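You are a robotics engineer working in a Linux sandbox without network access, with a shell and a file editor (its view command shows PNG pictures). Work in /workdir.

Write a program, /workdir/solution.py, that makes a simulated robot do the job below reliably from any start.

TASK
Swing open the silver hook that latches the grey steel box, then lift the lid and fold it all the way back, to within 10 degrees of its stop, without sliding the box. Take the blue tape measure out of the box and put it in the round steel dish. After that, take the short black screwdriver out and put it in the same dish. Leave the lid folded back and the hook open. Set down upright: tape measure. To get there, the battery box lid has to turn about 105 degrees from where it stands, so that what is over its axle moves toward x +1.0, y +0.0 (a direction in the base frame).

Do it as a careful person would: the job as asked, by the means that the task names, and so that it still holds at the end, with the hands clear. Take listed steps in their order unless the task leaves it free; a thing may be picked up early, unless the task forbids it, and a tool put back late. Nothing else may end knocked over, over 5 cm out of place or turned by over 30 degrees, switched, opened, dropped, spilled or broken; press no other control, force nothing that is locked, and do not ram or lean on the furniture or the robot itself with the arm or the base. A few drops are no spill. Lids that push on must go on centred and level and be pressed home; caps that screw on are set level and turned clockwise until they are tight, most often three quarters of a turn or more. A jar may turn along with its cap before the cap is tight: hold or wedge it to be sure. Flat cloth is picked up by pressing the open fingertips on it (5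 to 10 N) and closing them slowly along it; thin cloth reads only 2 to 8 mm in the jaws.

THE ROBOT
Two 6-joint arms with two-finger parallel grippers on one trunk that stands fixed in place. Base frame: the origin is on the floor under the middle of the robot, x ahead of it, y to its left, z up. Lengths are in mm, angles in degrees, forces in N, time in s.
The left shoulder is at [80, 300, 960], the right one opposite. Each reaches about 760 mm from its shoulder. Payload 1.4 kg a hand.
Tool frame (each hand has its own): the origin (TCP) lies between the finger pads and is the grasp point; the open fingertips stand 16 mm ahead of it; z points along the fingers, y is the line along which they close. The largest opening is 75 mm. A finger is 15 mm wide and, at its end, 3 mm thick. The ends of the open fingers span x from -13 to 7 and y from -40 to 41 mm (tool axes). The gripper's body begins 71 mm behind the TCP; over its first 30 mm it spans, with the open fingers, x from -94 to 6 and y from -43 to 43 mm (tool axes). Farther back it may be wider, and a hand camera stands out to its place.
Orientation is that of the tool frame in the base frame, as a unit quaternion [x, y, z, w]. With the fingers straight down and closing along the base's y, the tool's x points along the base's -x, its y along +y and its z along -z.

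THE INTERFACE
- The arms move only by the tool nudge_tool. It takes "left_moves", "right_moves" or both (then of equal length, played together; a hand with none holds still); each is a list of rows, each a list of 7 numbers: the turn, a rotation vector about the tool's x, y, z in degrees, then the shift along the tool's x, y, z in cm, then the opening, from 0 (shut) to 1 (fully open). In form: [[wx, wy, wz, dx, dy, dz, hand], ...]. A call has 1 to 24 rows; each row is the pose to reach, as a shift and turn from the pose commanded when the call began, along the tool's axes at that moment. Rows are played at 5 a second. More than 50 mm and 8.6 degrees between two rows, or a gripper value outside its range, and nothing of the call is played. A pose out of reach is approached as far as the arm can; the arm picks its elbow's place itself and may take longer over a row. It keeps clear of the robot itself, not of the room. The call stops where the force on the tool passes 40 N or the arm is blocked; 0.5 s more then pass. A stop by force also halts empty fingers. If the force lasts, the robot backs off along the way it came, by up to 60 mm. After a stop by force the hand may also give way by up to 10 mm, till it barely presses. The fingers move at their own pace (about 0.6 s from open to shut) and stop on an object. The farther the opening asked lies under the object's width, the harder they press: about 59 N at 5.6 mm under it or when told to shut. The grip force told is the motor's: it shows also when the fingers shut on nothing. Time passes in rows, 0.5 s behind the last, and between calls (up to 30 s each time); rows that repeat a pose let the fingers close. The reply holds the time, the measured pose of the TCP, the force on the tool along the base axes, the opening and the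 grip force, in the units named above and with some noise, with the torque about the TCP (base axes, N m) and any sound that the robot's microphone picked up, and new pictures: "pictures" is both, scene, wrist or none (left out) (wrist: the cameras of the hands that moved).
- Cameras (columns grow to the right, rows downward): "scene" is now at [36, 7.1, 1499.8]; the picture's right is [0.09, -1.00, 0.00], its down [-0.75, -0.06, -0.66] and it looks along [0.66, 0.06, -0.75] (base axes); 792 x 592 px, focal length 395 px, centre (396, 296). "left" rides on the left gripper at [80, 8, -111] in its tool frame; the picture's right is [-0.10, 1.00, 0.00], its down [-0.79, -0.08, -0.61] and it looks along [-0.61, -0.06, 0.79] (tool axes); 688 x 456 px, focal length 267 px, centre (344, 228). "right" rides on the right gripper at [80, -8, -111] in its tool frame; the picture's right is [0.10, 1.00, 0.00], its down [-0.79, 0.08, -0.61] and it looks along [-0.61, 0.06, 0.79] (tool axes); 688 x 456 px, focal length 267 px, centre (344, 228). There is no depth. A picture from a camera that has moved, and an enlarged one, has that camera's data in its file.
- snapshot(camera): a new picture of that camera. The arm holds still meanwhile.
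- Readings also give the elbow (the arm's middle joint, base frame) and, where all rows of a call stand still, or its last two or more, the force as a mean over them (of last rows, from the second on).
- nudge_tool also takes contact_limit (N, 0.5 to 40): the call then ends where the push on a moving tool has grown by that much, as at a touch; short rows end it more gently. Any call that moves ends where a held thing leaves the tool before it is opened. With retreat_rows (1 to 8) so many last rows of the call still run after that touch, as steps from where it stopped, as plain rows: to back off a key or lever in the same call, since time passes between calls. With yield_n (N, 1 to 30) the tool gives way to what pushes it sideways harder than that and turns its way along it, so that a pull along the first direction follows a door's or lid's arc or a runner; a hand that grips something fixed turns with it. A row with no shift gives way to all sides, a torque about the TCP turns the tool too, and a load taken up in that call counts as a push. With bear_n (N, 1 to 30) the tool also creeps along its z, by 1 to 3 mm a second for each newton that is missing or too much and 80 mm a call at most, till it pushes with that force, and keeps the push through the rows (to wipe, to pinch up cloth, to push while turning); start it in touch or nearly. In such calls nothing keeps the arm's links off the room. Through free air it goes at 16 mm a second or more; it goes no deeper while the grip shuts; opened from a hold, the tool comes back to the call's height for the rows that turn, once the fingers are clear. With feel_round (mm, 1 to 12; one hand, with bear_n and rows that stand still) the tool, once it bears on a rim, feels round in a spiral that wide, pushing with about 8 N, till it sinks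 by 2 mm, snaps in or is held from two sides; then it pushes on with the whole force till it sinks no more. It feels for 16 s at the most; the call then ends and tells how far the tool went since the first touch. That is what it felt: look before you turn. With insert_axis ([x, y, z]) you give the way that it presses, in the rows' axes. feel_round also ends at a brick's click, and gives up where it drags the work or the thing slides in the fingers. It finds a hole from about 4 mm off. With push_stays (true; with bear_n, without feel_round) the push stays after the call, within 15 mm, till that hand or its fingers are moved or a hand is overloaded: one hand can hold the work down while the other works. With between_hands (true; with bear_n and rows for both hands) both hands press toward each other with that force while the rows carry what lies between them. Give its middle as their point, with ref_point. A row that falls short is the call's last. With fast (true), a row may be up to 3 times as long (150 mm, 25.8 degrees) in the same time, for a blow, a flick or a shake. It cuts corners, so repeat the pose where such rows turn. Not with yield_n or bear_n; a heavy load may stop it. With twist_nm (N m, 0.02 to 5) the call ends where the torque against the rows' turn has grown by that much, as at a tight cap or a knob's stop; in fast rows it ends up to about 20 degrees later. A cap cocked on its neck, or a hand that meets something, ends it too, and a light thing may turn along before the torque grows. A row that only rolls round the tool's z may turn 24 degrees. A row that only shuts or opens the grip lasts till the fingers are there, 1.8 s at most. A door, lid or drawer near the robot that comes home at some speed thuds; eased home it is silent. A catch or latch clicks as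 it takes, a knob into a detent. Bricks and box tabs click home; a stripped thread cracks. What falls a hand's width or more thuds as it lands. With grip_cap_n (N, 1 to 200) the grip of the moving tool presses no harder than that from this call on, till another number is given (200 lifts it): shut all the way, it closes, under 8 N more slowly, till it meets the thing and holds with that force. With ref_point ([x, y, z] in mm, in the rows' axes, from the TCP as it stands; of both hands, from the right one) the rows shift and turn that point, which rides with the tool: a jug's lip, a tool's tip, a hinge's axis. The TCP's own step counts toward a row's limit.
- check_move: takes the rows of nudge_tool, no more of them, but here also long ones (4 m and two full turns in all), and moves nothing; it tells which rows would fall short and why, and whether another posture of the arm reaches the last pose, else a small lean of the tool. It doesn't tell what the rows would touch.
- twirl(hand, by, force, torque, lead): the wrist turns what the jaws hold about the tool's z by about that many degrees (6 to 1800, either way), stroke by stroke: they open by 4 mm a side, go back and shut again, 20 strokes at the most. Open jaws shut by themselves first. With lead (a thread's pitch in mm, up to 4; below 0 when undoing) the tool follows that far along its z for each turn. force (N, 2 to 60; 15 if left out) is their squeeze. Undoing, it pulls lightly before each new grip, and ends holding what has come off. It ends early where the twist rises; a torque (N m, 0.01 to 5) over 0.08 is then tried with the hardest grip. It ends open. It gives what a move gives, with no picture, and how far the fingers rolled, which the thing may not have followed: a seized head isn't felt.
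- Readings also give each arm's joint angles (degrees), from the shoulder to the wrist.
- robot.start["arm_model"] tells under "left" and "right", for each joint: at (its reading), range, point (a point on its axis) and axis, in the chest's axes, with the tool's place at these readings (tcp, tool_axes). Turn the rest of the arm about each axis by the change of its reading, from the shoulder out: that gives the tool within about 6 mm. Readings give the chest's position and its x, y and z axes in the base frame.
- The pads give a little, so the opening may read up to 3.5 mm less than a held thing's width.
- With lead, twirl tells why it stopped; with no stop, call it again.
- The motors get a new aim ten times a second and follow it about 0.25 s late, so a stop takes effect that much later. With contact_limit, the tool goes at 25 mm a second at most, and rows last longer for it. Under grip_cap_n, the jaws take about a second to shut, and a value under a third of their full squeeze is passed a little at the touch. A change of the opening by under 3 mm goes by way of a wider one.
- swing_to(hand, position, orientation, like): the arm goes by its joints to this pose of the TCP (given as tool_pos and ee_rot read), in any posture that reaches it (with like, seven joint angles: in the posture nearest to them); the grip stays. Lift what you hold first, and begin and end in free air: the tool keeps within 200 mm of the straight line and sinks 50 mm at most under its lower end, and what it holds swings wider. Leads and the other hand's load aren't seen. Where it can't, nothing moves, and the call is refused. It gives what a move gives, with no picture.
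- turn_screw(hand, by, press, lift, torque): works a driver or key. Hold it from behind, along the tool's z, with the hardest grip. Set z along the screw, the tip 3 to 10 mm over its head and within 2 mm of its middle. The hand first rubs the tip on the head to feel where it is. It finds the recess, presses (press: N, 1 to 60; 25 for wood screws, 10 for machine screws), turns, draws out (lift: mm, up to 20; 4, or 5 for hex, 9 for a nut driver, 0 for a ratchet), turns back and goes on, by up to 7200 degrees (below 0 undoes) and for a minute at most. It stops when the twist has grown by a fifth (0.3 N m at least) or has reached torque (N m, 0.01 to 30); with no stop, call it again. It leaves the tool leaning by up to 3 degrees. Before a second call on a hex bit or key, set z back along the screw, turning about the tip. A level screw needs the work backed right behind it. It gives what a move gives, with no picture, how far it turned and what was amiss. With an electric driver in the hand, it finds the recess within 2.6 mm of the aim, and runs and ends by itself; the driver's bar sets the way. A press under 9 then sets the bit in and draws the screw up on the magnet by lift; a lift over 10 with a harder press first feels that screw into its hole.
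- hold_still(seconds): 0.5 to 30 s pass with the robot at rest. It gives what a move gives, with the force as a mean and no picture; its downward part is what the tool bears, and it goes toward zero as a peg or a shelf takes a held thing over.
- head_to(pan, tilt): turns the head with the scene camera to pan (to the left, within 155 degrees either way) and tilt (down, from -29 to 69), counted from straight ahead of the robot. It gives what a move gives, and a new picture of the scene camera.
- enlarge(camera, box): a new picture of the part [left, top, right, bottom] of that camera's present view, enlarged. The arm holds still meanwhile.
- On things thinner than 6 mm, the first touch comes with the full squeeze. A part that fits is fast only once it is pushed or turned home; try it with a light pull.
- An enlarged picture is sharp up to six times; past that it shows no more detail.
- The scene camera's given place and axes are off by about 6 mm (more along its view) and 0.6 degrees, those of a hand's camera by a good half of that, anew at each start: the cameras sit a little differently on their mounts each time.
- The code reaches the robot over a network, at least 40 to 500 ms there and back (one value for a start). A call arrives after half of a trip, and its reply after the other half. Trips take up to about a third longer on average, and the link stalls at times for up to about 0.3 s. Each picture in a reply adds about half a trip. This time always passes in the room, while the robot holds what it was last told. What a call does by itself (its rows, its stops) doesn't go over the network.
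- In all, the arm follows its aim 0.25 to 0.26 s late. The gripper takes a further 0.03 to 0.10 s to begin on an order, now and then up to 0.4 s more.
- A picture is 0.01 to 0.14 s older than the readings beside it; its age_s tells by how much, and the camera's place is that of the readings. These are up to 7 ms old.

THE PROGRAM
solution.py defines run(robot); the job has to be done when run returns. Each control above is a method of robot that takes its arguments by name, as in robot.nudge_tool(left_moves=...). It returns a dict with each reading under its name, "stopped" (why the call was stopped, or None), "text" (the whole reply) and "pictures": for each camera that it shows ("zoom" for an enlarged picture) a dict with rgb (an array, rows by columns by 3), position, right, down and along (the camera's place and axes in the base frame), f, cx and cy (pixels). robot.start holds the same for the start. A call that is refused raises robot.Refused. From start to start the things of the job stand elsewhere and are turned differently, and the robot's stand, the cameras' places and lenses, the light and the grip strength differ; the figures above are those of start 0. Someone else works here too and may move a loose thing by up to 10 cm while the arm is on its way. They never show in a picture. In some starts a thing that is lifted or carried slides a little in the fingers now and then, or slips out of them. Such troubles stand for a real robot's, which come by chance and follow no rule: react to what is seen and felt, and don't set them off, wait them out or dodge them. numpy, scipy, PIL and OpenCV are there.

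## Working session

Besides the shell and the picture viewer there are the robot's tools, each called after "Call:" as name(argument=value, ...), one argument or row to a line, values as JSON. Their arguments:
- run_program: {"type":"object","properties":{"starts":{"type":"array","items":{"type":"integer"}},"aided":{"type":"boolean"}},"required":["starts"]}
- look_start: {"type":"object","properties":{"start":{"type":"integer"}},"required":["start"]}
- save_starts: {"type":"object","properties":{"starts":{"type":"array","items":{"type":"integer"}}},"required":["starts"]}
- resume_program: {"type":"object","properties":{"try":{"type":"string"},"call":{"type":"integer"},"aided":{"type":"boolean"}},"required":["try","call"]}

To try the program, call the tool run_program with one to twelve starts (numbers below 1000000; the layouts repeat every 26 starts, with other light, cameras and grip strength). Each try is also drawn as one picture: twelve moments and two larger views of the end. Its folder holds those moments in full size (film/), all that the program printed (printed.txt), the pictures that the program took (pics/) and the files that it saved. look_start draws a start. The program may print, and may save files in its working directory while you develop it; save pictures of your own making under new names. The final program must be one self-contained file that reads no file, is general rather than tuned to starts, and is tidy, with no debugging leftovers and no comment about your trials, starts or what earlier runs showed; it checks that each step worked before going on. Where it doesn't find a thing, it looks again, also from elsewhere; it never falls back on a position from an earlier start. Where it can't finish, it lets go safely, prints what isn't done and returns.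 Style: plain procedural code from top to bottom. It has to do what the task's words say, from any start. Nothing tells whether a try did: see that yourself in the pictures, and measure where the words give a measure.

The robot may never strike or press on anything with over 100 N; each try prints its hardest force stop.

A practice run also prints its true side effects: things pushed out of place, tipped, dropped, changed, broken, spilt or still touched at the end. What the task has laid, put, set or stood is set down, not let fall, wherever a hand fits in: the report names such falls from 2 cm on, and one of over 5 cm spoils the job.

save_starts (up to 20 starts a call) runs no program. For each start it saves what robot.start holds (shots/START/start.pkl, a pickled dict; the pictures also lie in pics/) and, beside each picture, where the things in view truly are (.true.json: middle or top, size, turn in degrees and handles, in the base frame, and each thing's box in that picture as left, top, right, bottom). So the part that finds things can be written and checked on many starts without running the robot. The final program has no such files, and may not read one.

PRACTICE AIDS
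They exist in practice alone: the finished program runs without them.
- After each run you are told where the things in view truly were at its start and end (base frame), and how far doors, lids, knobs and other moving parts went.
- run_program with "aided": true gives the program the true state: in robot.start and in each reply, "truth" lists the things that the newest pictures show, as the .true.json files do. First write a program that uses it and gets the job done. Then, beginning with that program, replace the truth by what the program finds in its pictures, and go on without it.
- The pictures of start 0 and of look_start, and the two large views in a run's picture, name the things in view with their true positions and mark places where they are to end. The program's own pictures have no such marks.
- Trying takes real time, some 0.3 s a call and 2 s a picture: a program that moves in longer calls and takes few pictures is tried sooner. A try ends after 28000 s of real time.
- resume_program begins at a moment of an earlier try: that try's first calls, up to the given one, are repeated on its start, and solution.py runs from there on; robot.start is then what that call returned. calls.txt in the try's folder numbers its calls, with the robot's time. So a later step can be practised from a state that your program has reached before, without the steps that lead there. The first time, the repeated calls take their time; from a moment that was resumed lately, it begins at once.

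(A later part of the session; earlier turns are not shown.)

```bash
cd /workdir; cat dev/p2_vis.py dev/p3_box.py
```

```text
# ---------------------------------------------------------------- fitting edges to pictures

STEP, WARM_LEFT, LINE = 0, 1, 2


def make_view(picture):
    """A picture with its camera's pose and the channels in which edges are sought."""
    rgb = picture["rgb"].astype(np.float32)
    log = np.log(cv2.GaussianBlur(rgb, (0, 0), 0.8) + 25.0)
    axes = np.array([picture["right"], picture["down"], picture["along"]], float).T
    return {
        "rgb": rgb,
        "light": log.mean(axis=2),
        "warm": log[..., 0] - log[..., 2],
        "pose": frame(Rotation.from_matrix(axes).as_matrix(), picture["position"]),
        "f": float(picture["f"]),
        "centre": np.array([picture["cx"], picture["cy"]], float) - 0.5,
        "hidden": np.zeros(rgb.shape[:2], np.uint8),
    }


def pixels(view, local):
    """Pixels of points that are given in the camera's own axes."""
    return view["f"] * local[..., :2] / np.maximum(local[..., 2:], 1.0) + view["centre"]


def project(view, points):
    return pixels(view, apply(inv(view["pose"]), points))


def on_plane(view, pix, height):
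    """Where the rays through some pixels meet a level plane."""
    pix = np.asarray(pix, float)
    rays = np.concatenate([(pix - view["centre"]) / view["f"], np.ones(pix.shape[:-1] + (1,))], axis=-1)
    rays = rays @ view["pose"][:3, :3].T
    eye = view["pose"][:3, 3]
    return eye + rays * ((height - eye[2]) / np.minimum(rays[..., 2], -1e-3))[..., None]


def sample(image, pix):
    pix = np.asarray(pix, np.float32)
    flat = pix.reshape(-1, 2)
    flat = np.pad(flat, ((0, -len(flat) % 512 + 512), (0, 0))).reshape(-1, 512, 2)
    values = cv2.remap(image, flat, None, cv2.INTER_LINEAR, borderMode=cv2.BORDER_REPLICATE)
    return values.reshape((-1,) + image.shape[2:])[:pix.size // 2].reshape(pix.shape[:-1] + image.shape[2:])


def in_sight(view, pix):
    height, width = view["hidden"].shape
    inside = (pix[..., 0] > 2) & (pix[..., 0] < width - 3) & (pix[..., 1] > 2) & (pix[..., 1] < height - 3)
    return inside & (sample(view["hidden"], pix) == 0)


def outline(corners, kind, spacing, closed=False):
    """Samples along a polygon, as rows of place, direction and kind of edge."""
    corners = np.array(corners, float)
    ends = np.roll(corners, -1, axis=0) if closed else corners[1:]
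    rows = []
    for a, b in zip(corners, ends):
        count = max(1, int(round(norm(b - a) / spacing)))
        for share in (np.arange(count) + 0.5) / count:
            rows.append(np.r_[a + share * (b - a), unit(b - a), kind])
    return np.array(rows)


def moved(T, edges):
    return np.hstack([apply(T, edges[:, :3]), edges[:, 3:6] @ T[:3, :3].T, edges[:, 6:]])


def shaded(eye, points, blocks):
    """Which points lie behind one of the blocks (frame, low corner, high corner)."""
    behind = np.zeros(len(points), bool)
    for T, low, high in blocks:
        start = apply(inv(T), eye)
        way = apply(inv(T), points) - start + 1e-9
        a, b = (np.add(low, 0.3) - start) / way, (np.subtract(high, 0.3) - start) / way
        enter, leave = np.minimum(a, b).max(axis=1), np.maximum(a, b).min(axis=1)
        behind |= (enter < leave) & (enter < 1) & (leave > 0)
    return behind


def edge_response(view, pix, normals, kinds, reach):
    """How much each place across the expected edges looks like such an edge (0 to 1)."""
    offsets = np.arange(-reach - 2, reach + 3)
    across = pix[:, None] + offsets[None, :, None] * normals[:, None]
    light, warm = sample(view["light"], across), sample(view["warm"], across)
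    d_light, d_warm = light[:, 3:-1] - light[:, 1:-3], warm[:, 3:-1] - warm[:, 1:-3]
    strength = np.hypot(d_light, d_warm)
    gate = np.clip((warm[:, 4:] - warm[:, :-4]) / 0.2, 0, 1)
    line = np.abs(light[:, 2:-2] - (light[:, 4:] + light[:, :-4]) / 2) - np.abs(light[:, 4:] - light[:, :-4]) / 2
    kinds = kinds[:, None]
    strength = np.where(kinds == WARM_LEFT, strength * gate, np.where(kinds == LINE, 2 * np.maximum(line, 0), strength))
    strength = np.maximum(strength - 0.015, 0)
    return strength / (strength + 0.08) * in_sight(view, across[:, 2:-2])


def linearise(view, model, x, sigma):
    """Visible edge samples of a model, and how they shift across themselves with its parameters."""
    edges, seen = model(x, True)
    pix = pixels(view, edges[:, :3])
    seen = seen & (edges[:, 2] > 20) & in_sight(view, pix)
    edges, pix = edges[seen], pix[seen]
    along = unit(pixels(view, edges[:, :3] + edges[:, 3:6]) - pix)
    normals = np.stack([along[:, 1], -along[:, 0]], axis=1)
    slopes = np.zeros((len(pix), len(x)))
    for i, step in enumerate(np.diag(sigma * 0.01)):
        shifted = pixels(view, model(x + step, False)[0][seen, :3])
        slopes[:, i] = ((shifted - pix) * normals).sum(axis=1) * 100
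    return pix, normals, edges[:, 6], slopes


def search_edges(view, model, x, mean, sigma):
    """Coarse stage of a fit: a shrinking random search over the edge responses."""
    pix, normals, kinds, slopes = linearise(view, model, x, sigma)
    if len(pix) < 8:
        return x
    spread = np.median(norm(slopes))
    reach = int(np.clip(3.5 * spread, 6, 90))
    response = edge_response(view, pix, normals, kinds, reach)
    rows = np.arange(len(pix))[None]
    offset = (x - mean) / sigma
    best = np.zeros((1, len(x)))
    for scale in (1.0, 0.5, 0.3, 0.15, 0.08, 0.04):
        width = max(0.8, 0.3 * scale * spread)
        table = ndimage.gaussian_filter1d(ndimage.maximum_filter1d(response, int(width) * 2 + 1, axis=1), width * 0.7, axis=1)
        table = np.pad(table - 0.7 * table.mean(axis=1, keepdims=True), ((0, 0), (1, 1)))
        count = 500 * len(x)
        tries = best[RANDOM.integers(len(best), size=count)] + RANDOM.normal(size=(count, len(x))) * scale
        tries = np.vstack([best, tries])
        places = np.clip(np.rint(tries @ slopes.T).astype(int) + reach + 1, 0, 2 * reach + 2)
        score = table[rows, places].mean(axis=1) - 0.004 * ((tries + offset) ** 2).sum(axis=1)
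        best = tries[np.argsort(-score)[:40]]
    return x + best[0] * sigma


def fit_edges(view, model, mean, sigma, search=2):
    """Parameters at which a model's edges lie on the picture's.

    model(x, with_visibility) gives edge samples in the camera's axes and which of them can be seen.
    Returns the parameters, the share of the samples that found an edge, their number and the
    parameters' standard errors.
    """
    mean, sigma = np.array(mean, float), np.array(sigma, float)
    x = mean.copy()
    for _ in range(search):
        x = search_edges(view, model, x, mean, sigma)
    for width in (2.5, 2.0, 1.5, 1.2, 1.0):
        pix, normals, kinds, slopes = linearise(view, model, x, sigma)
        if len(pix) < 8:
            return x, 0.0, len(pix), sigma
        response = edge_response(view, pix, normals, kinds, 7)
        rows = np.arange(len(pix))
        peaks = (response[:, 1:-1] >= response[:, :-2]) & (response[:, 1:-1] >= response[:, 2:])
        at = (response[:, 1:-1] * peaks * np.exp(-0.5 * (np.arange(-6, 7) / (2 * width)) ** 2)).argmax(axis=1) + 1
        a, b, c = (response[rows, at + k] / (1.0 - response[rows, at + k]) for k in (-1, 0, 1))
        miss = at - 7 + np.clip(0.5 * (a - c) / np.minimum(a - 2 * b + c, -1e-6), -0.5, 0.5)
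        weight = response[rows, at] * peaks[rows, at - 1] / (1 + (miss / width) ** 2) ** 2
        normal = (slopes.T * weight) @ slopes / 2 + np.eye(len(x))
        x = x + sigma * np.linalg.solve(normal, (slopes.T * weight) @ miss / 2 - (x - mean) / sigma)
    found = (np.abs(miss) < 1.5) & (response[rows, at] > 0.15) & peaks[rows, at - 1]
    return x, float(found.mean()), len(pix), sigma * np.sqrt(np.diag(np.linalg.inv(normal)))


# ---------------------------------------------------------------- what the box looks like

def rectangle(axis, level, low, high):
    """Corners of a rectangle that lies square to one axis."""
    return [np.insert(np.array(c, float), axis, level) for c in (low, (low[0], high[1]), high, (high[0], low[1]))]


def box_edges(lid_angle):
    """Edge samples of the box and the blocks that hide them, with the lid at an angle (None: left out)."""
    parts = [outline(rectangle(2, TABLE, (-100, -195), (100, 195)), WARM_LEFT, 8, True),
             outline(rectangle(0, -100.4, (55, 809), (165, 839)), WARM_LEFT, 5, True)]
    for u, v in ((-100, -195), (-100, 195), (100, -195), (100, 195)):
        parts.append(outline([(u, v, TABLE + 3), (u, v, RIM - 3)], STEP, 6))
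    blocks = [(np.eye(4), (-100, -195, TABLE), (100, 195, RIM))]
    if lid_angle == 0:
        parts.append(outline(rectangle(2, RIM + 0.7, (-100, -195), (100, 195)), LINE, 9, True))
        parts.append(outline(rectangle(2, LID_TOP, (-100, -195), (100, 195)), STEP, 8, True))
        parts.append(outline(rectangle(2, 902, (-120, 60), (-101, 130)), STEP, 6, True)[:-18])
        blocks = [(np.eye(4), (-100, -195, TABLE), (100, 195, LID_TOP)), (np.eye(4), (-120, 60, 899), (-100, 130, 902))]
    return np.vstack(parts), blocks


def hook_edges(angle):
    plate = [(-13, 848), (-13, 904), (7, 904), (7, 897.5), (-5.5, 897.5), (-5.5, 862), (7, 862), (7, 848)]
    edges = outline([(-107.5, v, z) for v, z in plate], STEP, 3, True)
    tab = outline(rectangle(0, -123, (-13.3, 877), (-8.3, 897)), STEP, 4, True)
    return moved(hook_frame(angle), np.vstack([edges, tab]))


def nudged(T, x):
    """A pose turned about its own origin by x[:3] and shifted by x[3:]."""
    return frame(spin(x[:3]) @ T[:3, :3], T[:3, 3] + x[3:])


def finger_edges(opening):
    """The fingers' outline as their own camera sees it, in the tool frame."""
    parts = []
    for side in (1, -1):
        back = [(6.8, side * (opening / 2 + y), z) for y, z in ((2.4, 13.3), (4.7, 0.3), (7.0, -12.7), (21.7, -46.7))]
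        pad = [(x, side * (opening / 2 + 0.8), z) for x, z in ((-10.6, 13.3), (-20.2, 2.3), (-27.7, -9.7), (-35.6, -21.7))]
        tip = [(5.8, side * (opening / 2 + y), 15.8) for y in (1.0, 2.8)]
        parts += [outline(back, STEP, 3), outline(pad, STEP, 3), outline(tip, STEP, 0.5)]
    return np.vstack(parts)


def hide(view, pieces, margin):
    """Marks the pixels that some convex pieces cover."""
    to_camera = inv(view["pose"])
    for piece in pieces:
        local = apply(to_camera, piece)
        if (local[:, 2] > 15).sum() > 2:
            hull = cv2.convexHull(np.clip(pixels(view, local[local[:, 2] > 15]), -8000, 8000).astype(np.int32))
            cv2.fillConvexPoly(view["hidden"], hull, 1)
            cv2.polylines(view["hidden"], [hull], True, 1, 2 * margin)
```

```bash
cd /workdir; cat dev/p4_world.py dev/p5_scene.py
```

```text
# ---------------------------------------------------------------- clearance and free paths

DISH_RADIUS, DISH_RIM, DISH_FLOOR = 73.0, 802.0, 774.0
BOX_FLOOR = 764.0
LID_BLOCKS = [((-100, -195, 884), (100, 195, LID_TOP)), ((-120, 60, 899), (-100, 130, 902)), ((-113, -4, 890), (-100, 4, 897))]
HOOK_BLOCKS = [((-109, -13, 848), (-100, 7, 904)), ((-124, -13.3, 877), (-109, -8.3, 897))]
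# Beside and behind the strip of bench on which the job lies, other things stand: keep above them.
CLUTTER_BLOCKS = [((125, -900, 700), (1200, 900, 825)), ((-200, 235, 700), (125, 900, 800)),
                  ((110, 400, 700), (1200, 900, 965)), ((330, -900, 700), (1200, 900, 900))]
TRUNK_BLOCKS = [((-80, -415, 860), (152, 415, 895)), ((-80, -45, 860), (15, 45, 1560)),
                ((15, 255, 860), (120, 345, 1000)), ((15, -345, 860), (120, -255, 1000))]


def line_of(a, b, spacing):
    a, b = np.array(a, float), np.array(b, float)
    return a + np.linspace(0, 1, int(np.ceil(norm(b - a) / spacing)) + 1)[:, None] * (b - a)


def finger_points(opening, spacing=7.0):
    """Points along the edges of both fingers, in the tool frame."""
    points = []
    for side in (1, -1):
        cuts = np.array([[(x, side * (opening / 2 + y), z) for x in (far, 7) for y in (0, thick)] for z, far, thick in FINGER_CUTS])
        for a, b in zip(cuts, cuts[1:]):
            points += [line_of(p, q, spacing if p[2] > -20 else 2 * spacing)[:-1] for p, q in zip(a, b)]
        points += [line_of(cut[1], cut[3], 2 * spacing)[1:-1] for cut in cuts]
    return np.vstack(points)


def palm_balls(hand):
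    """The gripper's body and its camera as balls (x, y, z, radius) in the tool frame."""
    balls = [(x, y, -75, 14) for x in (-82, -56, -30, -5) for y in (-32, -11, 11, 32)]
    balls += [(-44, 0, z, 32) for z in (-105, -135, -165)] + [(-80, 0, -105, 14), (85, 8 * SIDE[hand], -120, 21)]
    return np.array(balls + [(x, 4 * SIDE[hand], -123, 8) for x in range(-5, 70, 12)], float)


def hand_balls(hand, opening):
    fingers = finger_points(opening)
    return np.vstack([np.c_[fingers, np.zeros(len(fingers))], palm_balls(hand)])


def arm_balls(hand, joints):
    """Centres and radii of balls that cover the arm from the elbow to the wrist."""
    chain = arm_chain(hand, joints)[0]
    shoulder, elbow, pitch_joint, wrist = (chain[..., i, :] for i in range(4))
    motor = unit(np.cross(wrist - pitch_joint, np.cross(UP, elbow - shoulder + pitch_joint - shoulder)))
    centres = [shoulder + (elbow - shoulder) * 0.7, elbow, pitch_joint, wrist, wrist + 50 * motor]
    centres += [elbow + (pitch_joint - elbow) * share for share in (0.2, 0.4, 0.6, 0.8)]
    return np.stack(centres, axis=-2), np.array([45, 60, 45, 38, 45, 48, 45, 42, 42], float)


def block_distance(points, low, high):
    beyond = np.abs(points - np.float32(np.add(low, high) / 2)) - np.float32(np.subtract(high, low) / 2)
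    x, y, z = beyond[..., 0], beyond[..., 1], beyond[..., 2]
    outside = np.sqrt(np.maximum(x, 0) ** 2 + np.maximum(y, 0) ** 2 + np.maximum(z, 0) ** 2)
    return outside + np.minimum(np.maximum(np.maximum(x, y), z), 0)


def blocks_distance(points, T, blocks):
    local = apply(inv(T), points).astype(np.float32)
    return np.min([block_distance(local, low, high) for low, high in blocks], axis=0)


def room_distance(world, points, without=()):
    """Distance of points (base frame) from everything but the arms and the parts named in without."""
    box = world["box"]
    u, v, z = np.moveaxis(apply(inv(box), points).astype(np.float32), -1, 0)
    du, dv = np.abs(u) - 98.5, np.abs(v) - 193.5
    across = np.hypot(np.maximum(du, 0), np.maximum(dv, 0)) + np.minimum(np.maximum(du, dv), 0)
    parts = [np.hypot(np.maximum(np.abs(across) - 1.5, 0), np.maximum(z - RIM, 0)),
             blocks_distance(points, box, CLUTTER_BLOCKS), blocks_distance(points, np.eye(4), TRUNK_BLOCKS) - 6]
    if "floor" not in without:
        parts.append(z - BOX_FLOOR)
    if "lid" not in without:
        parts.append(blocks_distance(points, box @ lid_frame(world["lid"]), LID_BLOCKS))
    if "hook" not in without:
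        parts.append(blocks_distance(points, box @ hook_frame(world["hook"]), HOOK_BLOCKS))
    if world["dish"] is not None:
        radius = norm(points[..., :2] - world["dish"])
        parts.append(np.hypot(np.maximum(np.abs(radius - DISH_RADIUS + 6) - 7, 0), np.maximum(z - DISH_RIM, 0)))
    for name, (T, low, high) in world["things"].items():
        if name not in without:
            parts.append(blocks_distance(points, T, [(low, high)]))
    return np.min(parts, axis=0)


def clearance(world, hand, tools, balls, without=()):
    """Least gap between the arm (with these balls on its tool) and the room, for each tool pose."""
    joints = joints_for(hand, tools)[0]
    centres, radii = arm_balls(hand, joints)
    points = np.concatenate([np.einsum("nij,kj->nki", tools[:, :3, :3], balls[:, :3]) + tools[:, None, :3, 3], centres], axis=1)
    radii = np.r_[balls[:, 3], radii]
    gap = (room_distance(world, points, without) - radii).min(axis=1)
    other = "left" if hand == "right" else "right"
    other_centres, other_radii = arm_balls(other, world["joints"][other])
    other_hand = apply(tool_at(other, world["joints"][other]), [(-40, 0, -50), (-44, 0, -120), (85, 0, -120)])
    other_centres, other_radii = np.vstack([other_centres, other_hand]), np.r_[other_radii, 90, 50, 30]
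    apart = norm(points[:, radii > 13, None] - other_centres) - radii[radii > 13, None] - other_radii
    return np.minimum(gap, apart.min(axis=(1, 2)) - 30)


def joint_line(a, b, spacing=2.0):
    return a + np.linspace(0, 1, int(np.ceil(np.abs((b - a) * (1, 1, 0.8, 0.5, 0.4, 0.3)).max() / spacing)) + 2)[:, None] * (b - a)


def free_path(world, hand, start, goal, balls, margin=28.0, max_tilt=None):
    """Corners of a path in joint angles that keeps clear of the room, or None.

    With max_tilt, what the hand holds upright at the start leans by no more than that.
    """
    ends = tool_at(hand, np.array([start, goal]))
    end_gaps = clearance(world, hand, ends, balls)
    least_room = min(4.0, joints_for(hand, ends)[1].min() - 1)
    upright = ends[0, 2, :3]

    def is_free(a, b):
        tools = tool_at(hand, joint_line(a, b))
        if joints_for(hand, tools)[1].min() < least_room:
            return False
        if max_tilt and (tools[:, 2, :3] @ upright).min() < np.cos(np.radians(max_tilt)):
            return False
        needed = np.minimum(margin, (end_gaps - 3 + 0.2 * norm(tools[:, None, :3, 3] - ends[:, :3, 3])).min(axis=1))
        return all((clearance(world, hand, tools[k::3], balls) >= needed[k::3]).all() for k in range(min(3, len(tools))))

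    def lifted(q):
        for rise in (40, 90, 150, 220):
            T = tool_at(hand, q)
            T[2, 3] += rise
            higher, room = joints_for(hand, T)
            if room > 4:
                yield higher

    trees = [[[start]], [[goal]]]
    guesses = [start, goal, *lifted(start), *lifted(goal)]
    if is_free(start, goal):
        return [start, goal]
    for attempt in range(350):
        if attempt + 2 < len(guesses):
            aim = guesses[attempt + 2]
        else:
            a, b = (guesses[i] for i in RANDOM.integers(len(guesses), size=2))
            aim = a + RANDOM.random() * (b - a) + RANDOM.normal(size=6) * (0.3 + attempt / 150) * (10, 20, 20, 15, 10, 10)
        reached = []
        for tree in trees:
            branch = min(tree, key=lambda corners: norm(corners[-1] - aim))
            if is_free(branch[-1], aim):
                tree.append(branch + [aim])
                reached.append(tree[-1])
        if len(reached) == 2:
            corners = reached[0] + reached[1][-2::-1]
            path = [start]
            while len(corners) > 1:
                skip = next(k for k in range(len(corners) - 1, 0, -1) if k == 1 or is_free(corners[0], corners[k]))
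                corners = corners[skip:]
                path.append(corners[0])
            return path
    return None


# ---------------------------------------------------------------- finding things from the head

def hide_robot(view, world, openings):
    """Marks the pixels of a head picture that the robot's own parts cover."""
    star = 1.05 * unit(np.vstack([np.eye(3), -np.eye(3), corners_of((-1, -1, -1), (1, 1, 1))]))
    pieces = [corners_of(*TRUNK_BLOCKS[0])]
    for hand, joints in world["joints"].items():
        chain, tool = arm_chain(hand, joints)
        centres, radii = arm_balls(hand, joints)
        pieces += [np.vstack([a + 52 * star, b + 52 * star]) for a, b in zip(chain, chain[1:])]
        pieces += [centre + radius * star for centre, radius in zip(centres, radii)]
        pieces += [apply(tool, piece) for piece in hand_pieces(openings[hand])]
        pieces.append(apply(tool, np.vstack([(85, 0, -120) + 25 * star, (-20, 0, -122) + 10 * star])))
    hide(view, pieces, max(2, int(view["f"] / 120)))


def top_view(view, height, centre, half, cell):
    """The picture's channels laid onto a level plane: rows run along x, columns along y."""
    steps = np.arange(-half, half + cell, cell)
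    x, y = np.meshgrid(centre[0] + steps, centre[1] + steps, indexing="ij")
    pix = project(view, np.stack([x, y, np.full_like(x, height)], axis=-1))
    return x, y, sample(view["light"], pix), sample(view["warm"], pix), in_sight(view, pix)


def peaks_of(score, count, apart):
    tops = np.argwhere(score == ndimage.maximum_filter(score, apart))
    return tops[np.argsort(-score[tuple(tops.T)])[:count]]


def lid_guesses(view):
    """Places and turns at which a plain rectangle as large as the shut lid shows."""
    cell = 5.0
    x, y, light, warm, seen = top_view(view, LID_TOP, (250, 0), 1000, cell)
    slopes = [[cv2.Sobel(channel, cv2.CV_32F, dy, dx, ksize=3) / 4 for channel in (light, warm)] for dx, dy in ((1, 0), (0, 1))]
    slopes = np.array(slopes) * seen
    busy = np.sqrt((slopes ** 2).sum(axis=(0, 1)))
    busy = np.where(seen, busy / (busy + 0.06), 0.3).astype(np.float32)
    offsets = np.stack(np.meshgrid(*[np.arange(-46, 47) * cell] * 2, indexing="ij"), axis=-1)
    turns = np.arange(0, 180, 5.0)
    scores = []
    for turn in np.radians(turns):
        axes = np.array([[np.cos(turn), np.sin(turn)], [-np.sin(turn), np.cos(turn)]])
        beyond = np.abs(offsets @ axes.T) - (100, 195)
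        inside = (beyond.max(axis=-1) < -14).astype(np.float32)
        score = -cv2.filter2D(busy, -1, inside / inside.sum())
        for k in (0, 1):
            edge = np.hypot(*np.tensordot(axes[k], slopes, 1)).astype(np.float32)
            edge = cv2.dilate(edge / (edge + 0.15), np.ones((3, 3), np.uint8))
            border = ((np.abs(beyond[..., k]) < 3) & (beyond[..., 1 - k] < 0)).astype(np.float32)
            score += 0.5 * cv2.filter2D(edge, -1, border / border.sum())
        scores.append(score)
    return [(x[i, j], y[i, j], turns[k]) for k, i, j in peaks_of(np.array(scores), 5, 11)]


def fit_box_from_head(view, place, lid_angle=0):
    """The box's frame near a guessed place, the share of its edges found, and their number."""
    edges, blocks = box_edges(lid_angle)

    def cameras(x):
        box = flat_frame(*x[:3])
        return box, inv(box) @ nudged(view["pose"], x[3:])

    def model(x, with_visibility):
        camera = cameras(x)[1]
        return moved(inv(camera), edges), with_visibility and ~shaded(camera[:3, 3], edges[:, :3], blocks)

    x, share, count, _ = fit_edges(view, model, np.r_[place, np.zeros(6)], [10, 10, 3, 0.5, 0.5, 0.5, 4, 4, 4])
    return x[:3], nudged(view["pose"], x[3:]), share, count


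def find_box(view):
    """Fits of the shut box, the best first: place, true camera pose, share of the edges found, their number."""
    fits = [fit_box_from_head(view, (x, y, turn + flip)) for x, y, turn in lid_guesses(view)[:3] for flip in (0, -180)]
    return sorted(fits, key=lambda fit: -(fit[2] - 0.5) * fit[3])
```

```bash
cd /workdir; cat dev/p6_move.py dev/p7_look.py
```

```text
# ---------------------------------------------------------------- moving the arms

FULL_OPENING = 75.0
PARKED = np.array([-120.0, 8.0, 80.0, 78.0, 90.0, 0.0])
JOINT_PLAY = np.array([0.2, 0.2, 0.35, 0.35, 0.25, 0.25])


def take_in(rig, reply):
    """Keeps the newest readings."""
    for hand in SIDE:
        if hand + "_tool_pos" in reply:
            rig["read"][hand] = frame(Rotation.from_quat(reply[hand + "_ee_rot"]).as_matrix(), reply[hand + "_tool_pos"])
            rig["width"][hand] = float(reply[hand + "_grip_width"])
            rig["force"][hand] = np.array(reply[hand + "_ft_force"], float)
            rig["world"]["joints"][hand] = np.delete(np.array(reply[hand + "_joint angles"], float), 2)
    return reply


def true_pose(rig, hand):
    """Where the tool is, with the error of the readings that its camera last showed taken out."""
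    return nudged(rig["read"][hand], rig["bias"][hand])


def as_read(rig, hand, T):
    return nudged(T, -rig["bias"][hand])


def between(a, b, shares):
    turn = spin_of(b[:3, :3] @ a[:3, :3].T)
    return [frame(spin(turn * s) @ a[:3, :3], a[:3, 3] + s * (b[:3, 3] - a[:3, 3])) for s in shares]


def shifted(T, shift):
    return frame(T[:3, :3], T[:3, 3] + shift)


def play(rig, hand, poses, step=25.0, opening=None, **options):
    """Commands the tool through poses (as the readings count them). Returns the last reply."""
    if opening is not None:
        rig["opening"][hand] = opening
    rows, last = [], rig["command"][hand]
    for pose in poses:
        count = max(1, norm(pose[:3, 3] - last[:3, 3]) / step, norm(spin_of(pose[:3, :3] @ last[:3, :3].T)) / min(7.5, 2 + step / 4))
        rows += between(last, pose, np.arange(1, np.ceil(count) + 1) / np.ceil(count))
        last = pose
    for first in range(0, len(rows), 22):
        part = rows[first:first + 22]
        steps = [inv(rig["command"][hand]) @ pose for pose in part]
        moves = [[*spin_of(D[:3, :3]).tolist(), *(D[:3, 3] / 10).tolist(), rig["opening"][hand] / FULL_OPENING] for D in steps]
        reply = take_in(rig, rig["robot"].nudge_tool(**{hand + "_moves": moves}, pictures="none", **options))
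        rig["command"][hand] = part[-1]
        if reply["stopped"] or norm(part[-1][:3, 3] - rig["read"][hand][:3, 3]) > 25:
            rig["command"][hand] = rig["read"][hand]
            reply["stopped"] = reply["stopped"] or "the arm fell short"
            break
    return reply


def glide(rig, hand, poses, step=15.0, **options):
    """Moves the true tool through poses."""
    return play(rig, hand, [as_read(rig, hand, T) for T in poses], step, **options)


def set_fingers(rig, hand, opening, rows=3, **options):
    return play(rig, hand, [rig["command"][hand]] * rows, opening=opening, **options)


def settle(rig, hand, T, tolerance=1.2):
    """Works the joints through their friction till the true tool is at T. Only in free air."""
    goal = as_read(rig, hand, T)
    wanted = joints_for(hand, goal)[0]
    for _ in range(5):
        if norm(goal[:3, 3] - rig["read"][hand][:3, 3]) < tolerance:
            return
        now, commanded = joints_for(hand, rig["read"][hand])[0], joints_for(hand, rig["command"][hand])[0]
        way = np.sign(wanted - now)
        lead = np.clip(way * (commanded - now), JOINT_PLAY, 4 * JOINT_PLAY)
        play(rig, hand, [tool_at(hand, np.where(np.abs(wanted - now) > 0.08, wanted + way * lead, commanded))])


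def travel(rig, hand, T, balls=None, step=35.0, max_tilt=None):
    """Takes the tool to T along a path that keeps clear of everything known."""
    if balls is None:
        balls = hand_balls(hand, max(rig["opening"][hand], rig["width"][hand]))
    goal = joints_for(hand, as_read(rig, hand, T))[0]
    for attempt in range(3):
        start = joints_for(hand, rig["read"][hand])[0]
        path = free_path(rig["world"], hand, start, goal, balls, 28.0 - 6 * attempt, max_tilt)
        if path is None:
            continue
        tools = np.concatenate([tool_at(hand, joint_line(a, b, 0.5)[1:]) for a, b in zip(path, path[1:])])
        poses = [rig["command"][hand]]
        for pose, following in zip(tools, tools[1:]):
            D = inv(poses[-1]) @ following
            if norm(D[:3, 3]) > step or norm(spin_of(D[:3, :3])) > min(7.5, 2 + step / 4):
                poses.append(pose)
        return play(rig, hand, poses[1:] + [tools[-1]], step)
    raise GiveUp(f"the {hand} arm has no free path")


def park(rig, hand):
    """Folds an arm out to its side, clear of the work and of the head's view."""
    if np.abs(rig["world"]["joints"][hand] - PARKED).max() > 5:
        travel(rig, hand, nudged(tool_at(hand, PARKED), rig["bias"][hand]), step=45)


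def tool_axes(heading, tilt, roll):
    """Fingers that lean from straight down toward a heading, and are then rolled about themselves."""
    angles = np.stack(np.broadcast_arrays(heading, 180.0 - np.asarray(tilt), roll), axis=-1)
    return Rotation.from_euler("ZYZ", angles.reshape(-1, 3), degrees=True).as_matrix().reshape(angles.shape + (3,))


def frames(rotations, origins):
    shape = np.broadcast_shapes(rotations.shape[:-2], np.shape(origins)[:-1])
    T = np.zeros(shape + (4, 4))
    T[..., :3, :3], T[..., :3, 3], T[..., 3, 3] = rotations, origins, 1
    return T


def combinations(*ranges):
    return np.stack(np.meshgrid(*ranges, indexing="ij"), axis=-1).reshape(-1, len(ranges)).astype(float)


# ---------------------------------------------------------------- looking

def head_view(rig, box=None):
    """A new picture from the head, whole or enlarged, with the robot's own parts marked."""
    if box is None:
        view = make_view(rig["robot"].snapshot(camera="scene")["pictures"]["scene"])
    else:
        view = make_view(rig["robot"].enlarge(camera="scene", box=[int(b) for b in box])["pictures"]["zoom"])
    view["pose"] = view["pose"] @ rig["head_error"]
    hide_robot(view, rig["world"], rig["width"])
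    return view


def face(rig, point):
    """Turns the head to a point and returns its picture."""
    way = np.asarray(point) - (0, 0, 1500)
    pan, tilt = np.degrees(np.arctan2(way[1], way[0])), np.degrees(np.arctan2(-way[2], norm(way[:2]) - 30))
    reply = take_in(rig, rig["robot"].head_to(pan=float(np.clip(pan, -150, 150)), tilt=float(np.clip(tilt, 0, 68))))
    view = make_view(reply["pictures"]["scene"])
    view["pose"] = view["pose"] @ rig["head_error"]
    hide_robot(view, rig["world"], rig["width"])
    return view


def frame_round(view, points):
    """The part of a picture that holds some points, in the picture's own proportions."""
    size = np.array(view["hidden"].shape[::-1], float)
    pix = project(view, points)
    half = size / 2 * np.clip(((pix.max(axis=0) - pix.min(axis=0)) / size).max(), 0.2, 1.0)
    middle = np.clip((pix.max(axis=0) + pix.min(axis=0)) / 2, half, size - half)
    return np.r_[middle - half, middle + half]


def hand_view(rig, hand):
    """A new picture from a hand, with the gripper marked and the camera at its best known pose."""
    view = make_view(rig["robot"].snapshot(camera=hand)["pictures"][hand])
    rig["read"][hand] = view["pose"] @ inv(camera_mount(hand))
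    view["pose"] = true_pose(rig, hand) @ rig["mount"][hand]
    hide(view, [apply(true_pose(rig, hand), piece) for piece in hand_pieces(rig["width"][hand])], 3)
    return view


def calibrate_camera(rig, hand, picture):
    """Finds how a hand's camera sits on its mount from the fingers in its picture."""
    edges = finger_edges(rig["width"][hand])
    x, share, _, _ = fit_edges(make_view(picture), lambda x, _: (moved(inv(nudged(camera_mount(hand), x)), edges), True),
                               np.zeros(6), [0.35, 0.35, 0.35, 2.8, 1.8, 2.8], search=3)
    if share > rig["mount_share"][hand]:
        rig["mount"][hand], rig["mount_share"][hand] = nudged(camera_mount(hand), x), share


def locate_hand(rig, hand, doubt=1.0):
    """Corrects a hand's readings by the box's edges in a new picture. Returns the view, or None if they don't fit."""
    world = rig["world"]
    view = hand_view(rig, hand)
    edges, blocks = box_edges(world["lid"])
    read, mount, to_box = rig["read"][hand], rig["mount"][hand], inv(world["box"])

    def model(x, with_visibility):
        camera = to_box @ nudged(read, x) @ mount
        return moved(inv(camera), edges), with_visibility and ~shaded(camera[:3, 3], edges[:, :3], blocks)

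    for widen in (1.0, 1.0, 2.0):
        x, share, count, _ = fit_edges(view, model, rig["bias"][hand], np.repeat([3.0, 7.0], 3) * doubt * widen)
        if share > 0.75 and count > 40:
            rig["bias"][hand] = x
            view["pose"] = true_pose(rig, hand) @ mount
            return view
    return None


def hook_angle(rig, view):
    """The hook's angle in a picture and the share of its edges found."""
    to_camera = inv(view["pose"]) @ rig["world"]["box"]
    fits = [fit_edges(view, lambda x, _: (moved(to_camera, hook_edges(x[0])), True), [guess], [5.0], search=1)
            for guess in range(0, 80, 10)]
    x, share, count, _ = max(fits, key=lambda fit: fit[1] * min(fit[2], 30))
    return x[0], share if count > 15 else 0.0
```

```bash
cd /workdir; cat dev/p8_task.py dev/devwrap.py dev/lib.py dev/util.py dev/build.sh dev/t_plan.py
```

```text
# ---------------------------------------------------------------- the box

def raise_arms(rig):
    """Lifts both hands straight up, then swings the arms out of the head's view."""
    for hand in SIDE:
        T = rig["command"][hand]
        play(rig, hand, [shifted(T, UP * max(0.0, 1010 - T[2, 3]))], opening=FULL_OPENING)
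        now = joints_for(hand, rig["command"][hand])[0]
        play(rig, hand, list(tool_at(hand, joint_line(now, PARKED, 5)[1:])), 45)


def locate_box(rig, pan):
    """Finds the shut box from the head, turning the head if need be."""
    for turn in (0, -45, 45, -90, 90):
        aim = np.radians(pan + turn)
        fits = find_box(face(rig, (560 * np.cos(aim), 560 * np.sin(aim), 850)))
        if fits[0][2] < 0.72:
            continue
        place = fits[0][0]
        view = face(rig, (place[0], place[1], 850))
        view = head_view(rig, frame_round(view, apply(flat_frame(*place), corners_of((-135, -215, TABLE), (120, 215, 920)))))
        fits = [fit_box_from_head(view, place + (0, 0, flip)) for flip in (0, 180)]
        place, camera, share, _ = max(fits, key=lambda fit: (fit[2] - 0.5) * fit[3])
        if share > 0.7:
            rig["world"]["box"] = flat_frame(*place)
            rig["head_error"] = inv(view["pose"]) @ camera
            return
    raise GiveUp("the box was not found")


def best_plan(plans):
    plans = [plan for plan in plans if plan is not None]
    return max(plans, key=lambda plan: plan["score"]) if plans else None


def plan_hook(world, hand):
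    """A sweep of the shut fingertips that pushes the hook's tab round to its stop."""
    box = world["box"]
    options = combinations(range(-60, 61, 10), range(45, 96, 10), range(-20, 61, 20))
    rotations = tool_axes(*options.T)
    tips = finger_points(0, 2.0)
    tips = np.einsum("nij,kj->nki", rotations, tips[tips[:, 2] > -25])
    depth = -113.0 - tips[..., 0].max(axis=1)
    tips[..., 0] += depth[:, None]
    engaged = tips[..., 0] > -120.5
    angles = np.arange(-15.0, HOOK_STOP + 11, 5)
    origins = np.zeros((len(options), len(angles), 3))
    for k, angle in enumerate(angles):
        turn = hook_frame(np.clip(angle, 0, HOOK_STOP))
        normal = turn[:3, 1]
        lead = np.where(engaged, tips @ normal, 1e3)
        weight = np.exp(-(lead - lead.min(axis=1, keepdims=True)) / 1.5)
        touch = (tips * weight[..., None]).sum(axis=1) / weight.sum(axis=1)[:, None]
        touch += normal * (lead.min(axis=1) - touch @ normal)[:, None]
        origins[:, k] = apply(turn, (0, -8.3, 886.0)) - normal * 0.5 * (angle - np.clip(angle, 0, HOOK_STOP)) - touch
    origins[..., 0] = depth[:, None]
    origins = np.concatenate([origins[:, :1] - (45, 0, 0), origins, origins[:, -1:] - (45, 0, -8)], axis=1)
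    tools = box @ frames(rotations[:, None], origins)
    room = joints_for(hand, tools)[1].min(axis=1)
    usable = room > 4
    if not usable.any():
        return None
    options, tools, room = options[usable], tools[usable], room[usable]
    balls = hand_balls(hand, 0)
    gap = np.min([clearance(world, hand, tools[:, k], balls[balls[:, 2] < -10], ("hook",)) for k in (0, 1, 10, -2)], axis=0)
    score = np.minimum(gap, 18) + np.minimum(room, 20) / 2 - np.abs(options - (0, 70, 20)) @ (0.15, 0.15, 0.04)
    best = np.argmax(np.where(gap > 7, score, -1e3))
    return {"hand": hand, "score": score[best], "poses": tools[best], "option": options[best]} if gap[best] > 7 else None


def front_look(world, hand, point, near):
    """A pose from which the hand's camera sees much of the box's front round a point, as like the pose near as can be."""
    options = combinations(range(-60, 61, 10), range(20, 61, 10), range(-40, 41, 20), (45, 70), (0, 30))
    tools = world["box"] @ frames(tool_axes(*options[:, :3].T), point + np.c_[-options[:, 3], 0 * options[:, 3], options[:, 4]])
    usable = joints_for(hand, tools)[1] > 6
    options, tools = options[usable], tools[usable]
    gap = clearance(world, hand, tools, hand_balls(hand, FULL_OPENING))
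    unlike = norm(spin_of(tools[:, :3, :3] @ near[:3, :3].T))
    score = np.minimum(gap, 30) - np.abs(options - (0, 40, 0, 45, 0)) @ (0.15, 0.3, 0.1, 0.1, 0.1) - 0.1 * unlike
    if not len(score) or gap[np.argmax(score)] < 15:
        raise GiveUp("the box's front is out of reach")
    return tools[np.argmax(score)]


def look_at_front(rig, hand, point, near):
    """Takes the hand before the box's front and finds its true pose there."""
    set_fingers(rig, hand, FULL_OPENING, 1)
    for shift in ((0, 0, 0), (-10, 40, 10), (-10, -40, 10)):
        travel(rig, hand, front_look(rig["world"], hand, np.add(point, shift), near))
        view = locate_hand(rig, hand)
        if view is not None:
            return view
    raise GiveUp("the hand's camera does not find the box")


def open_hook(rig):
    world = rig["world"]
    plan = best_plan([plan_hook(world, hand) for hand in SIDE])
    if plan is None:
        raise GiveUp("the hook is out of reach")
    hand, poses = plan["hand"], plan["poses"]
    for attempt in range(4):
        view = look_at_front(rig, hand, (-124, -10, 880), poses[0])
        angle, share = hook_angle(rig, view)
        if share > 0.5:
            world["hook"] = angle
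            if angle > HOOK_STOP - 8:
                return hand
        if attempt == 3:
            break
        set_fingers(rig, hand, 0)
        travel(rig, hand, poses[0])
        before = between(poses[0], poses[1], [0.55])[0]
        glide(rig, hand, [before])
        locate_hand(rig, hand, 0.4)
        settle(rig, hand, before)
        glide(rig, hand, [poses[1]], 8)
        settle(rig, hand, poses[1])
        glide(rig, hand, poses[2:-1], 8)
        glide(rig, hand, [poses[-4], poses[-1]], 10)
    raise GiveUp("the hook is not open")


def plan_lid(world, hand):
    """An arc of the shut fingertips that lifts the lid by its lip and pushes it over."""
    box = world["box"]
    options = combinations(range(-50, 51, 10), (70, 80, 90), (-90, 90), range(-60, 61, 15), (80, 95, 110))
    angles = np.arange(-2.0, LID_STOP - 2, 3)
    share = np.clip(angles / 90, 0, 1)
    heading = options[:, :1] + (options[:, 3:4] - options[:, :1]) * share
    tilt = options[:, 1:2] + (options[:, 4:5] - options[:, 1:2]) * share
    rotations = tool_axes(heading, tilt, options[:, 2:3])
    path = np.array([apply(lid_frame(angle), (-108, 95, 897)) for angle in angles])
    tools = box @ frames(rotations, path - rotations @ (0, 0, 16))
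    room = joints_for(hand, tools)[1].min(axis=1)
    score = np.minimum(room, 20) - np.abs(options - (0, 85, 0, 0, 95)) @ (0.2, 0.2, 0, 0.05, 0.05)
    best = np.argmax(score)
    return {"hand": hand, "score": score[best], "poses": tools[best], "option": options[best], "angles": angles}


def open_lid(rig):
    world = rig["world"]
    plan = best_plan([plan_lid(world, hand) for hand in SIDE])
    hand, poses = plan["hand"], plan["poses"]
    print(hand, plan["option"], plan["score"])
    other = "left" if hand == "right" else "right"
    park(rig, other)
    look_at_front(rig, hand, (-124, 95, 890), poses[0])
    set_fingers(rig, hand, 0)
    back = -world["box"][:3, 0]
    travel(rig, hand, shifted(poses[0], 45 * back))
    before = shifted(poses[0], 25 * back)
    glide(rig, hand, [before])
    locate_hand(rig, hand, 0.4)
    settle(rig, hand, before)
    glide(rig, hand, [poses[0]], 8)
    settle(rig, hand, poses[0])
    for k in range(1, len(poses), 2):
        reply = glide(rig, hand, poses[k:k + 2])
        print("angle", plan["angles"][k:k + 2], [t["now"] for t in rig["robot"].snapshot(camera="scene").get("truth", []) if "lid" in t["name"]])
    glide(rig, hand, [shifted(poses[-1], 120 * back + 30 * UP)])
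    world["lid"] = LID_STOP
    return hand


def run(robot):
    world = {"box": None, "lid": 0.0, "hook": 0.0, "dish": None, "things": {}, "joints": {}}
    rig = {"robot": robot, "world": world, "read": {}, "width": {}, "force": {}, "head_error": np.eye(4),
           "opening": {hand: FULL_OPENING for hand in SIDE}, "bias": {hand: np.zeros(6) for hand in SIDE},
           "mount": {hand: camera_mount(hand) for hand in SIDE}, "mount_share": {hand: 0.0 for hand in SIDE}}
    take_in(rig, robot.start)
    rig["command"] = dict(rig["read"])
    pan = robot.start["head pan, tilt"][0]
    for hand in SIDE:
        calibrate_camera(rig, hand, robot.start["pictures"][hand])
    raise_arms(rig)
    locate_box(rig, pan)
    open_hook(rig)
    hand = open_lid(rig)
    park(rig, hand)
    view = face(rig, apply(world["box"], (0, -100, 850)))
    head_view(rig, frame_round(view, apply(world["box"], corners_of((-135, -215, TABLE), (120, 215, 920)))))
    head_view(rig, frame_round(view, apply(world["box"], corners_of((-135, -500, TABLE), (120, -250, 820)))))
    set_fingers(rig, hand, 75)
    for v in (100, 0, -100):
        tools = world["box"] @ frames(tool_axes(*combinations(range(-180, 180, 15), (0, 10, 20, 30), (-60, -30, 0, 30, 60)).T), np.array([20, v, 960]))
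        tools = tools[joints_for(hand, tools)[1] > 5]
        tools = tools[clearance(world, hand, tools, hand_balls(hand, 75)) > 20]
        if len(tools):
            travel(rig, hand, tools[np.argmin((tools @ camera_mount(hand))[:, 2, 2])])
            hand_view(rig, hand)


# ---------------------------------------------------------------- DEV ONLY
import time as _time, pickle as _pickle
np.set_printoptions(precision=1, suppress=True, linewidth=200)
_run, _play, _fit = run, play, fit_edges
_S = {"n": 0, "log": [], "t0": _time.process_time(), "fits": []}


class _Spy:
    def __init__(self, robot):
        self._r = robot
    def __getattr__(self, name):
        a = getattr(self._r, name)
        if name in ("start", "Refused") or not callable(a):
            return a
        def call(**kw):
            _S["n"] += 1
            r = a(**kw)
            if "time" in r: _S["t"] = r["time"]
            if r.get("truth"): _S["truth"] = r["truth"]
            for k in r:
                if "sound" in k or "heard" in k: _say("SOUND", k, r[k])
            return r
        return call


def _say(*a):
    with open("log.txt", "a") as f:
        print("[%d %.0fs]" % (_S["n"], _S.get("t", 0)), *a, file=f)


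def play(rig, hand, poses, step=25.0, opening=None, **options):
    import sys
    _S["rig"] = rig
    q0 = rig["world"]["joints"][hand]
    r = _play(rig, hand, poses, step, opening, **options)
    f = sys._getframe(1)
    who = f.f_code.co_name + "<" + f.f_back.f_code.co_name
    B = rig["world"]["box"] if rig["world"]["box"] is not None else np.eye(4)
    err = (rig["read"][hand][:3, 3] - poses[-1][:3, 3]) @ B[:3, :3]
    _say(who, hand[0], "at", apply(inv(B), true_pose(rig, hand)[:3, 3]), "lag", err, "F", rig["force"][hand] @ B[:3, :3], "w", rig["width"][hand], r[hand + "_gripper_force"], r["stopped"] or "")
    _S["log"].append((hand, who, q0, joints_for(hand, poses[-1])[0], joints_for(hand, rig["read"][hand])[0]))
    return r


def fit_edges(view, model, mean, sigma, search=2):
    import sys
    out = _fit(view, model, mean, sigma, search)
    f = sys._getframe(1)
    while f.f_code.co_name.startswith("<"): f = f.f_back
    if f.f_code.co_name not in ("hook_angle", "lid_angle"):
        _say("  fit", f.f_code.co_name, out[0], "share %.2f n %d" % out[1:3], "se", out[3])
    return out


def _traced(name, show):
    import sys
    g = sys._getframe(0).f_globals
    if name not in g: return
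    fn = g[name]
    def call(*a, **k):
        t = _time.process_time()
        out = fn(*a, **k)
        _say("  " + name, show(out, a), "cpu %.1f" % (_time.process_time() - t))
        return out
    g[name] = call


def _plan(p, a):
    return None if p is None else {k: (np.round(v, 1) if not isinstance(v, str) else v) for k, v in p.items() if k in ("hand", "score", "option", "gap", "room", "note")}


_traced("hook_angle", lambda o, a: np.round(o, 2))
_traced("lid_angle", lambda o, a: np.round(o, 2))
_traced("free_path", lambda o, a: o and len(o))
for _n in [n for n in list(globals()) if n.startswith("plan_")]:
    _traced(_n, _plan)
for _n in ("hand_view", "head_view", "face"):
    def _keep(o, a):
        rig = a[0]
        _S["fits"].append((_S["n"], o["pose"], {k: v for k, v in rig["world"].items()}, dict(rig["bias"]), dict(rig["mount"]), dict(rig["read"]), dict(rig["width"]), rig["head_error"], _S.get("truth")))
        _S["fits"][-1] = _pickle.loads(_pickle.dumps(_S["fits"][-1]))
        return ""
    _traced(_n, _keep)


def run(robot):
    try:
        _run(_Spy(robot))
    finally:
        _say("end cpu %.0f" % (_time.process_time() - _S["t0"]))
        _pickle.dump({"log": _S["log"], "views": _S["fits"]}, open("dev.pkl", "wb"))
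import glob
from util import *
for _f in sorted(glob.glob('/workdir/dev/p[0-9]*.py')): exec(compile(open(_f).read(),_f,'exec'))
def draw(view,edges,seen=None,im=None,S=2,col=(0,255,0)):
    if im is None:
        im=cv2.resize((255*(view['rgb']/255.)**0.7).astype(np.uint8),None,fx=S,fy=S,interpolation=cv2.INTER_CUBIC)
        cs,_=cv2.findContours(cv2.resize(view['hidden'],None,fx=S,fy=S,interpolation=0),cv2.RETR_LIST,cv2.CHAIN_APPROX_SIMPLE);cv2.drawContours(im,cs,-1,(0,128,255),1)
    p=pixels(view,edges[:,:3]);ok=(edges[:,2]>10)&(True if seen is None else seen)
    for x,y in p[ok]:
        if abs(x)<3000 and abs(y)<3000: cv2.circle(im,(int(round((x+.5)*S-.5)),int(round((y+.5)*S-.5))),1,col,-1)
    return im
def grid(ims,cols,w):
    ims=[cv2.resize(i,(w,int(i.shape[0]*w/i.shape[1])),interpolation=cv2.INTER_AREA) for i in ims]
    h=max(i.shape[0] for i in ims);M=np.zeros((h*((len(ims)+cols-1)//cols),w*cols,3),np.uint8)
    for k,i in enumerate(ims): M[k//cols*h:k//cols*h+i.shape[0],k%cols*w:k%cols*w+w]=i
    return M
import json,pickle,numpy as np,cv2
np.set_printoptions(precision=2,suppress=True,linewidth=160)
def load(path):
    path=path.replace('.png','')
    c=json.load(open(path+'.json'))
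    for k in ['position','right','down','along']: c[k]=np.array(c[k])
    c['rgb']=np.ascontiguousarray(cv2.imread(path+'.png')[...,::-1]);return c
def truth(i):
    return {t['name']:t for t in json.load(open(f'/workdir/shots/{i%26}/pics/000_scene.true.json'))['things']}
def truebox(i):
    h=truth(i)['battery box hook'];a=np.array(h['axis']);yaw=np.radians(round(np.degrees(np.arctan2(a[1],a[0]))/45)*45)
    a=np.array([np.cos(yaw),np.sin(yaw),0]);p=np.array(h['pivot'])+106*a
    B=np.eye(4);B[:3,0]=a;B[:3,1]=[-a[1],a[0],0];B[:2,3]=p[:2];return B
def start(i): return pickle.load(open(f'/workdir/shots/{i}/start.pkl','rb'))
def save(name,im): cv2.imwrite('/workdir/pics/'+name+'.png',np.ascontiguousarray(im[...,::-1]))
#!/bin/sh
cd /workdir/dev
cat p[0-9]*.py > ../solution.py
[ "$1" = final ] || cat devwrap.py >> ../solution.py
python3 -c "import ast;ast.parse(open('../solution.py').read())"
from lib import *
import time
def mkworld(i,lid=0.,hook=0.):
    pan=start(i)['head pan, tilt'][0]
    return {'box':truebox(i),'lid':lid,'hook':hook,'dish':np.array(truth(i)['steel parts dish']['centre'][:2]),'things':{},'joints':{h:PARKED for h in SIDE}}
UNIQ=[0,1,3,4,5,6,8,11,15,17,19,20,21,22]
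if __name__=='__main__':
  print(tool_at('left',PARKED)[:3,3],joints_for('left',tool_at('left',PARKED)))
  for i in UNIQ:
    w=mkworld(i);t=time.time()
    print(i,[(p['hand'],round(p['score']),p['option']) for p in [plan_hook(w,h) for h in SIDE] if p],'|',[(p['hand'],round(p['score']),p['option']) for p in [plan_lid(w,h) for h in SIDE] if p],'%.1f'%(time.time()-t))
```

```bash
cd /workdir; ls runs/006_start1/pics | grep png | tail -20; python3 dev/mont.py pics/m1.png 2 792 runs/006_start1/pics/087_scene.png runs/006_start1/pics/088_zoom.png runs/006_start1/pics/089_zoom.png runs/006_start1/pics/094_left.png; cat dev/mont.py
```

```text
054_scene.png
056_scene.png
058_scene.png
060_scene.png
062_scene.png
064_scene.png
066_scene.png
068_scene.png
070_scene.png
072_scene.png
074_scene.png
076_scene.png
078_scene.png
080_scene.png
082_scene.png
087_scene.png
088_zoom.png
089_zoom.png
094_left.png
096_left.png
import sys
from PIL import Image,ImageDraw
out=sys.argv[1];cols=int(sys.argv[2]);w=int(sys.argv[3]);fs=sys.argv[4:]
ims=[Image.open(f).convert('RGB') for f in fs]
ims=[i.resize((w,int(i.height*w/i.width)),Image.LANCZOS) for i in ims]
h=max(i.height for i in ims)
M=Image.new('RGB',(w*cols,h*((len(ims)+cols-1)//cols)))
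for k,i in enumerate(ims):
    ImageDraw.Draw(i).text((3,3),'/'.join(fs[k].split('/')[-3:]).replace('pics/','').replace('.png',''),fill=(0,255,0))
    M.paste(i,((k%cols)*w,(k//cols)*h))
M.save(out)
```

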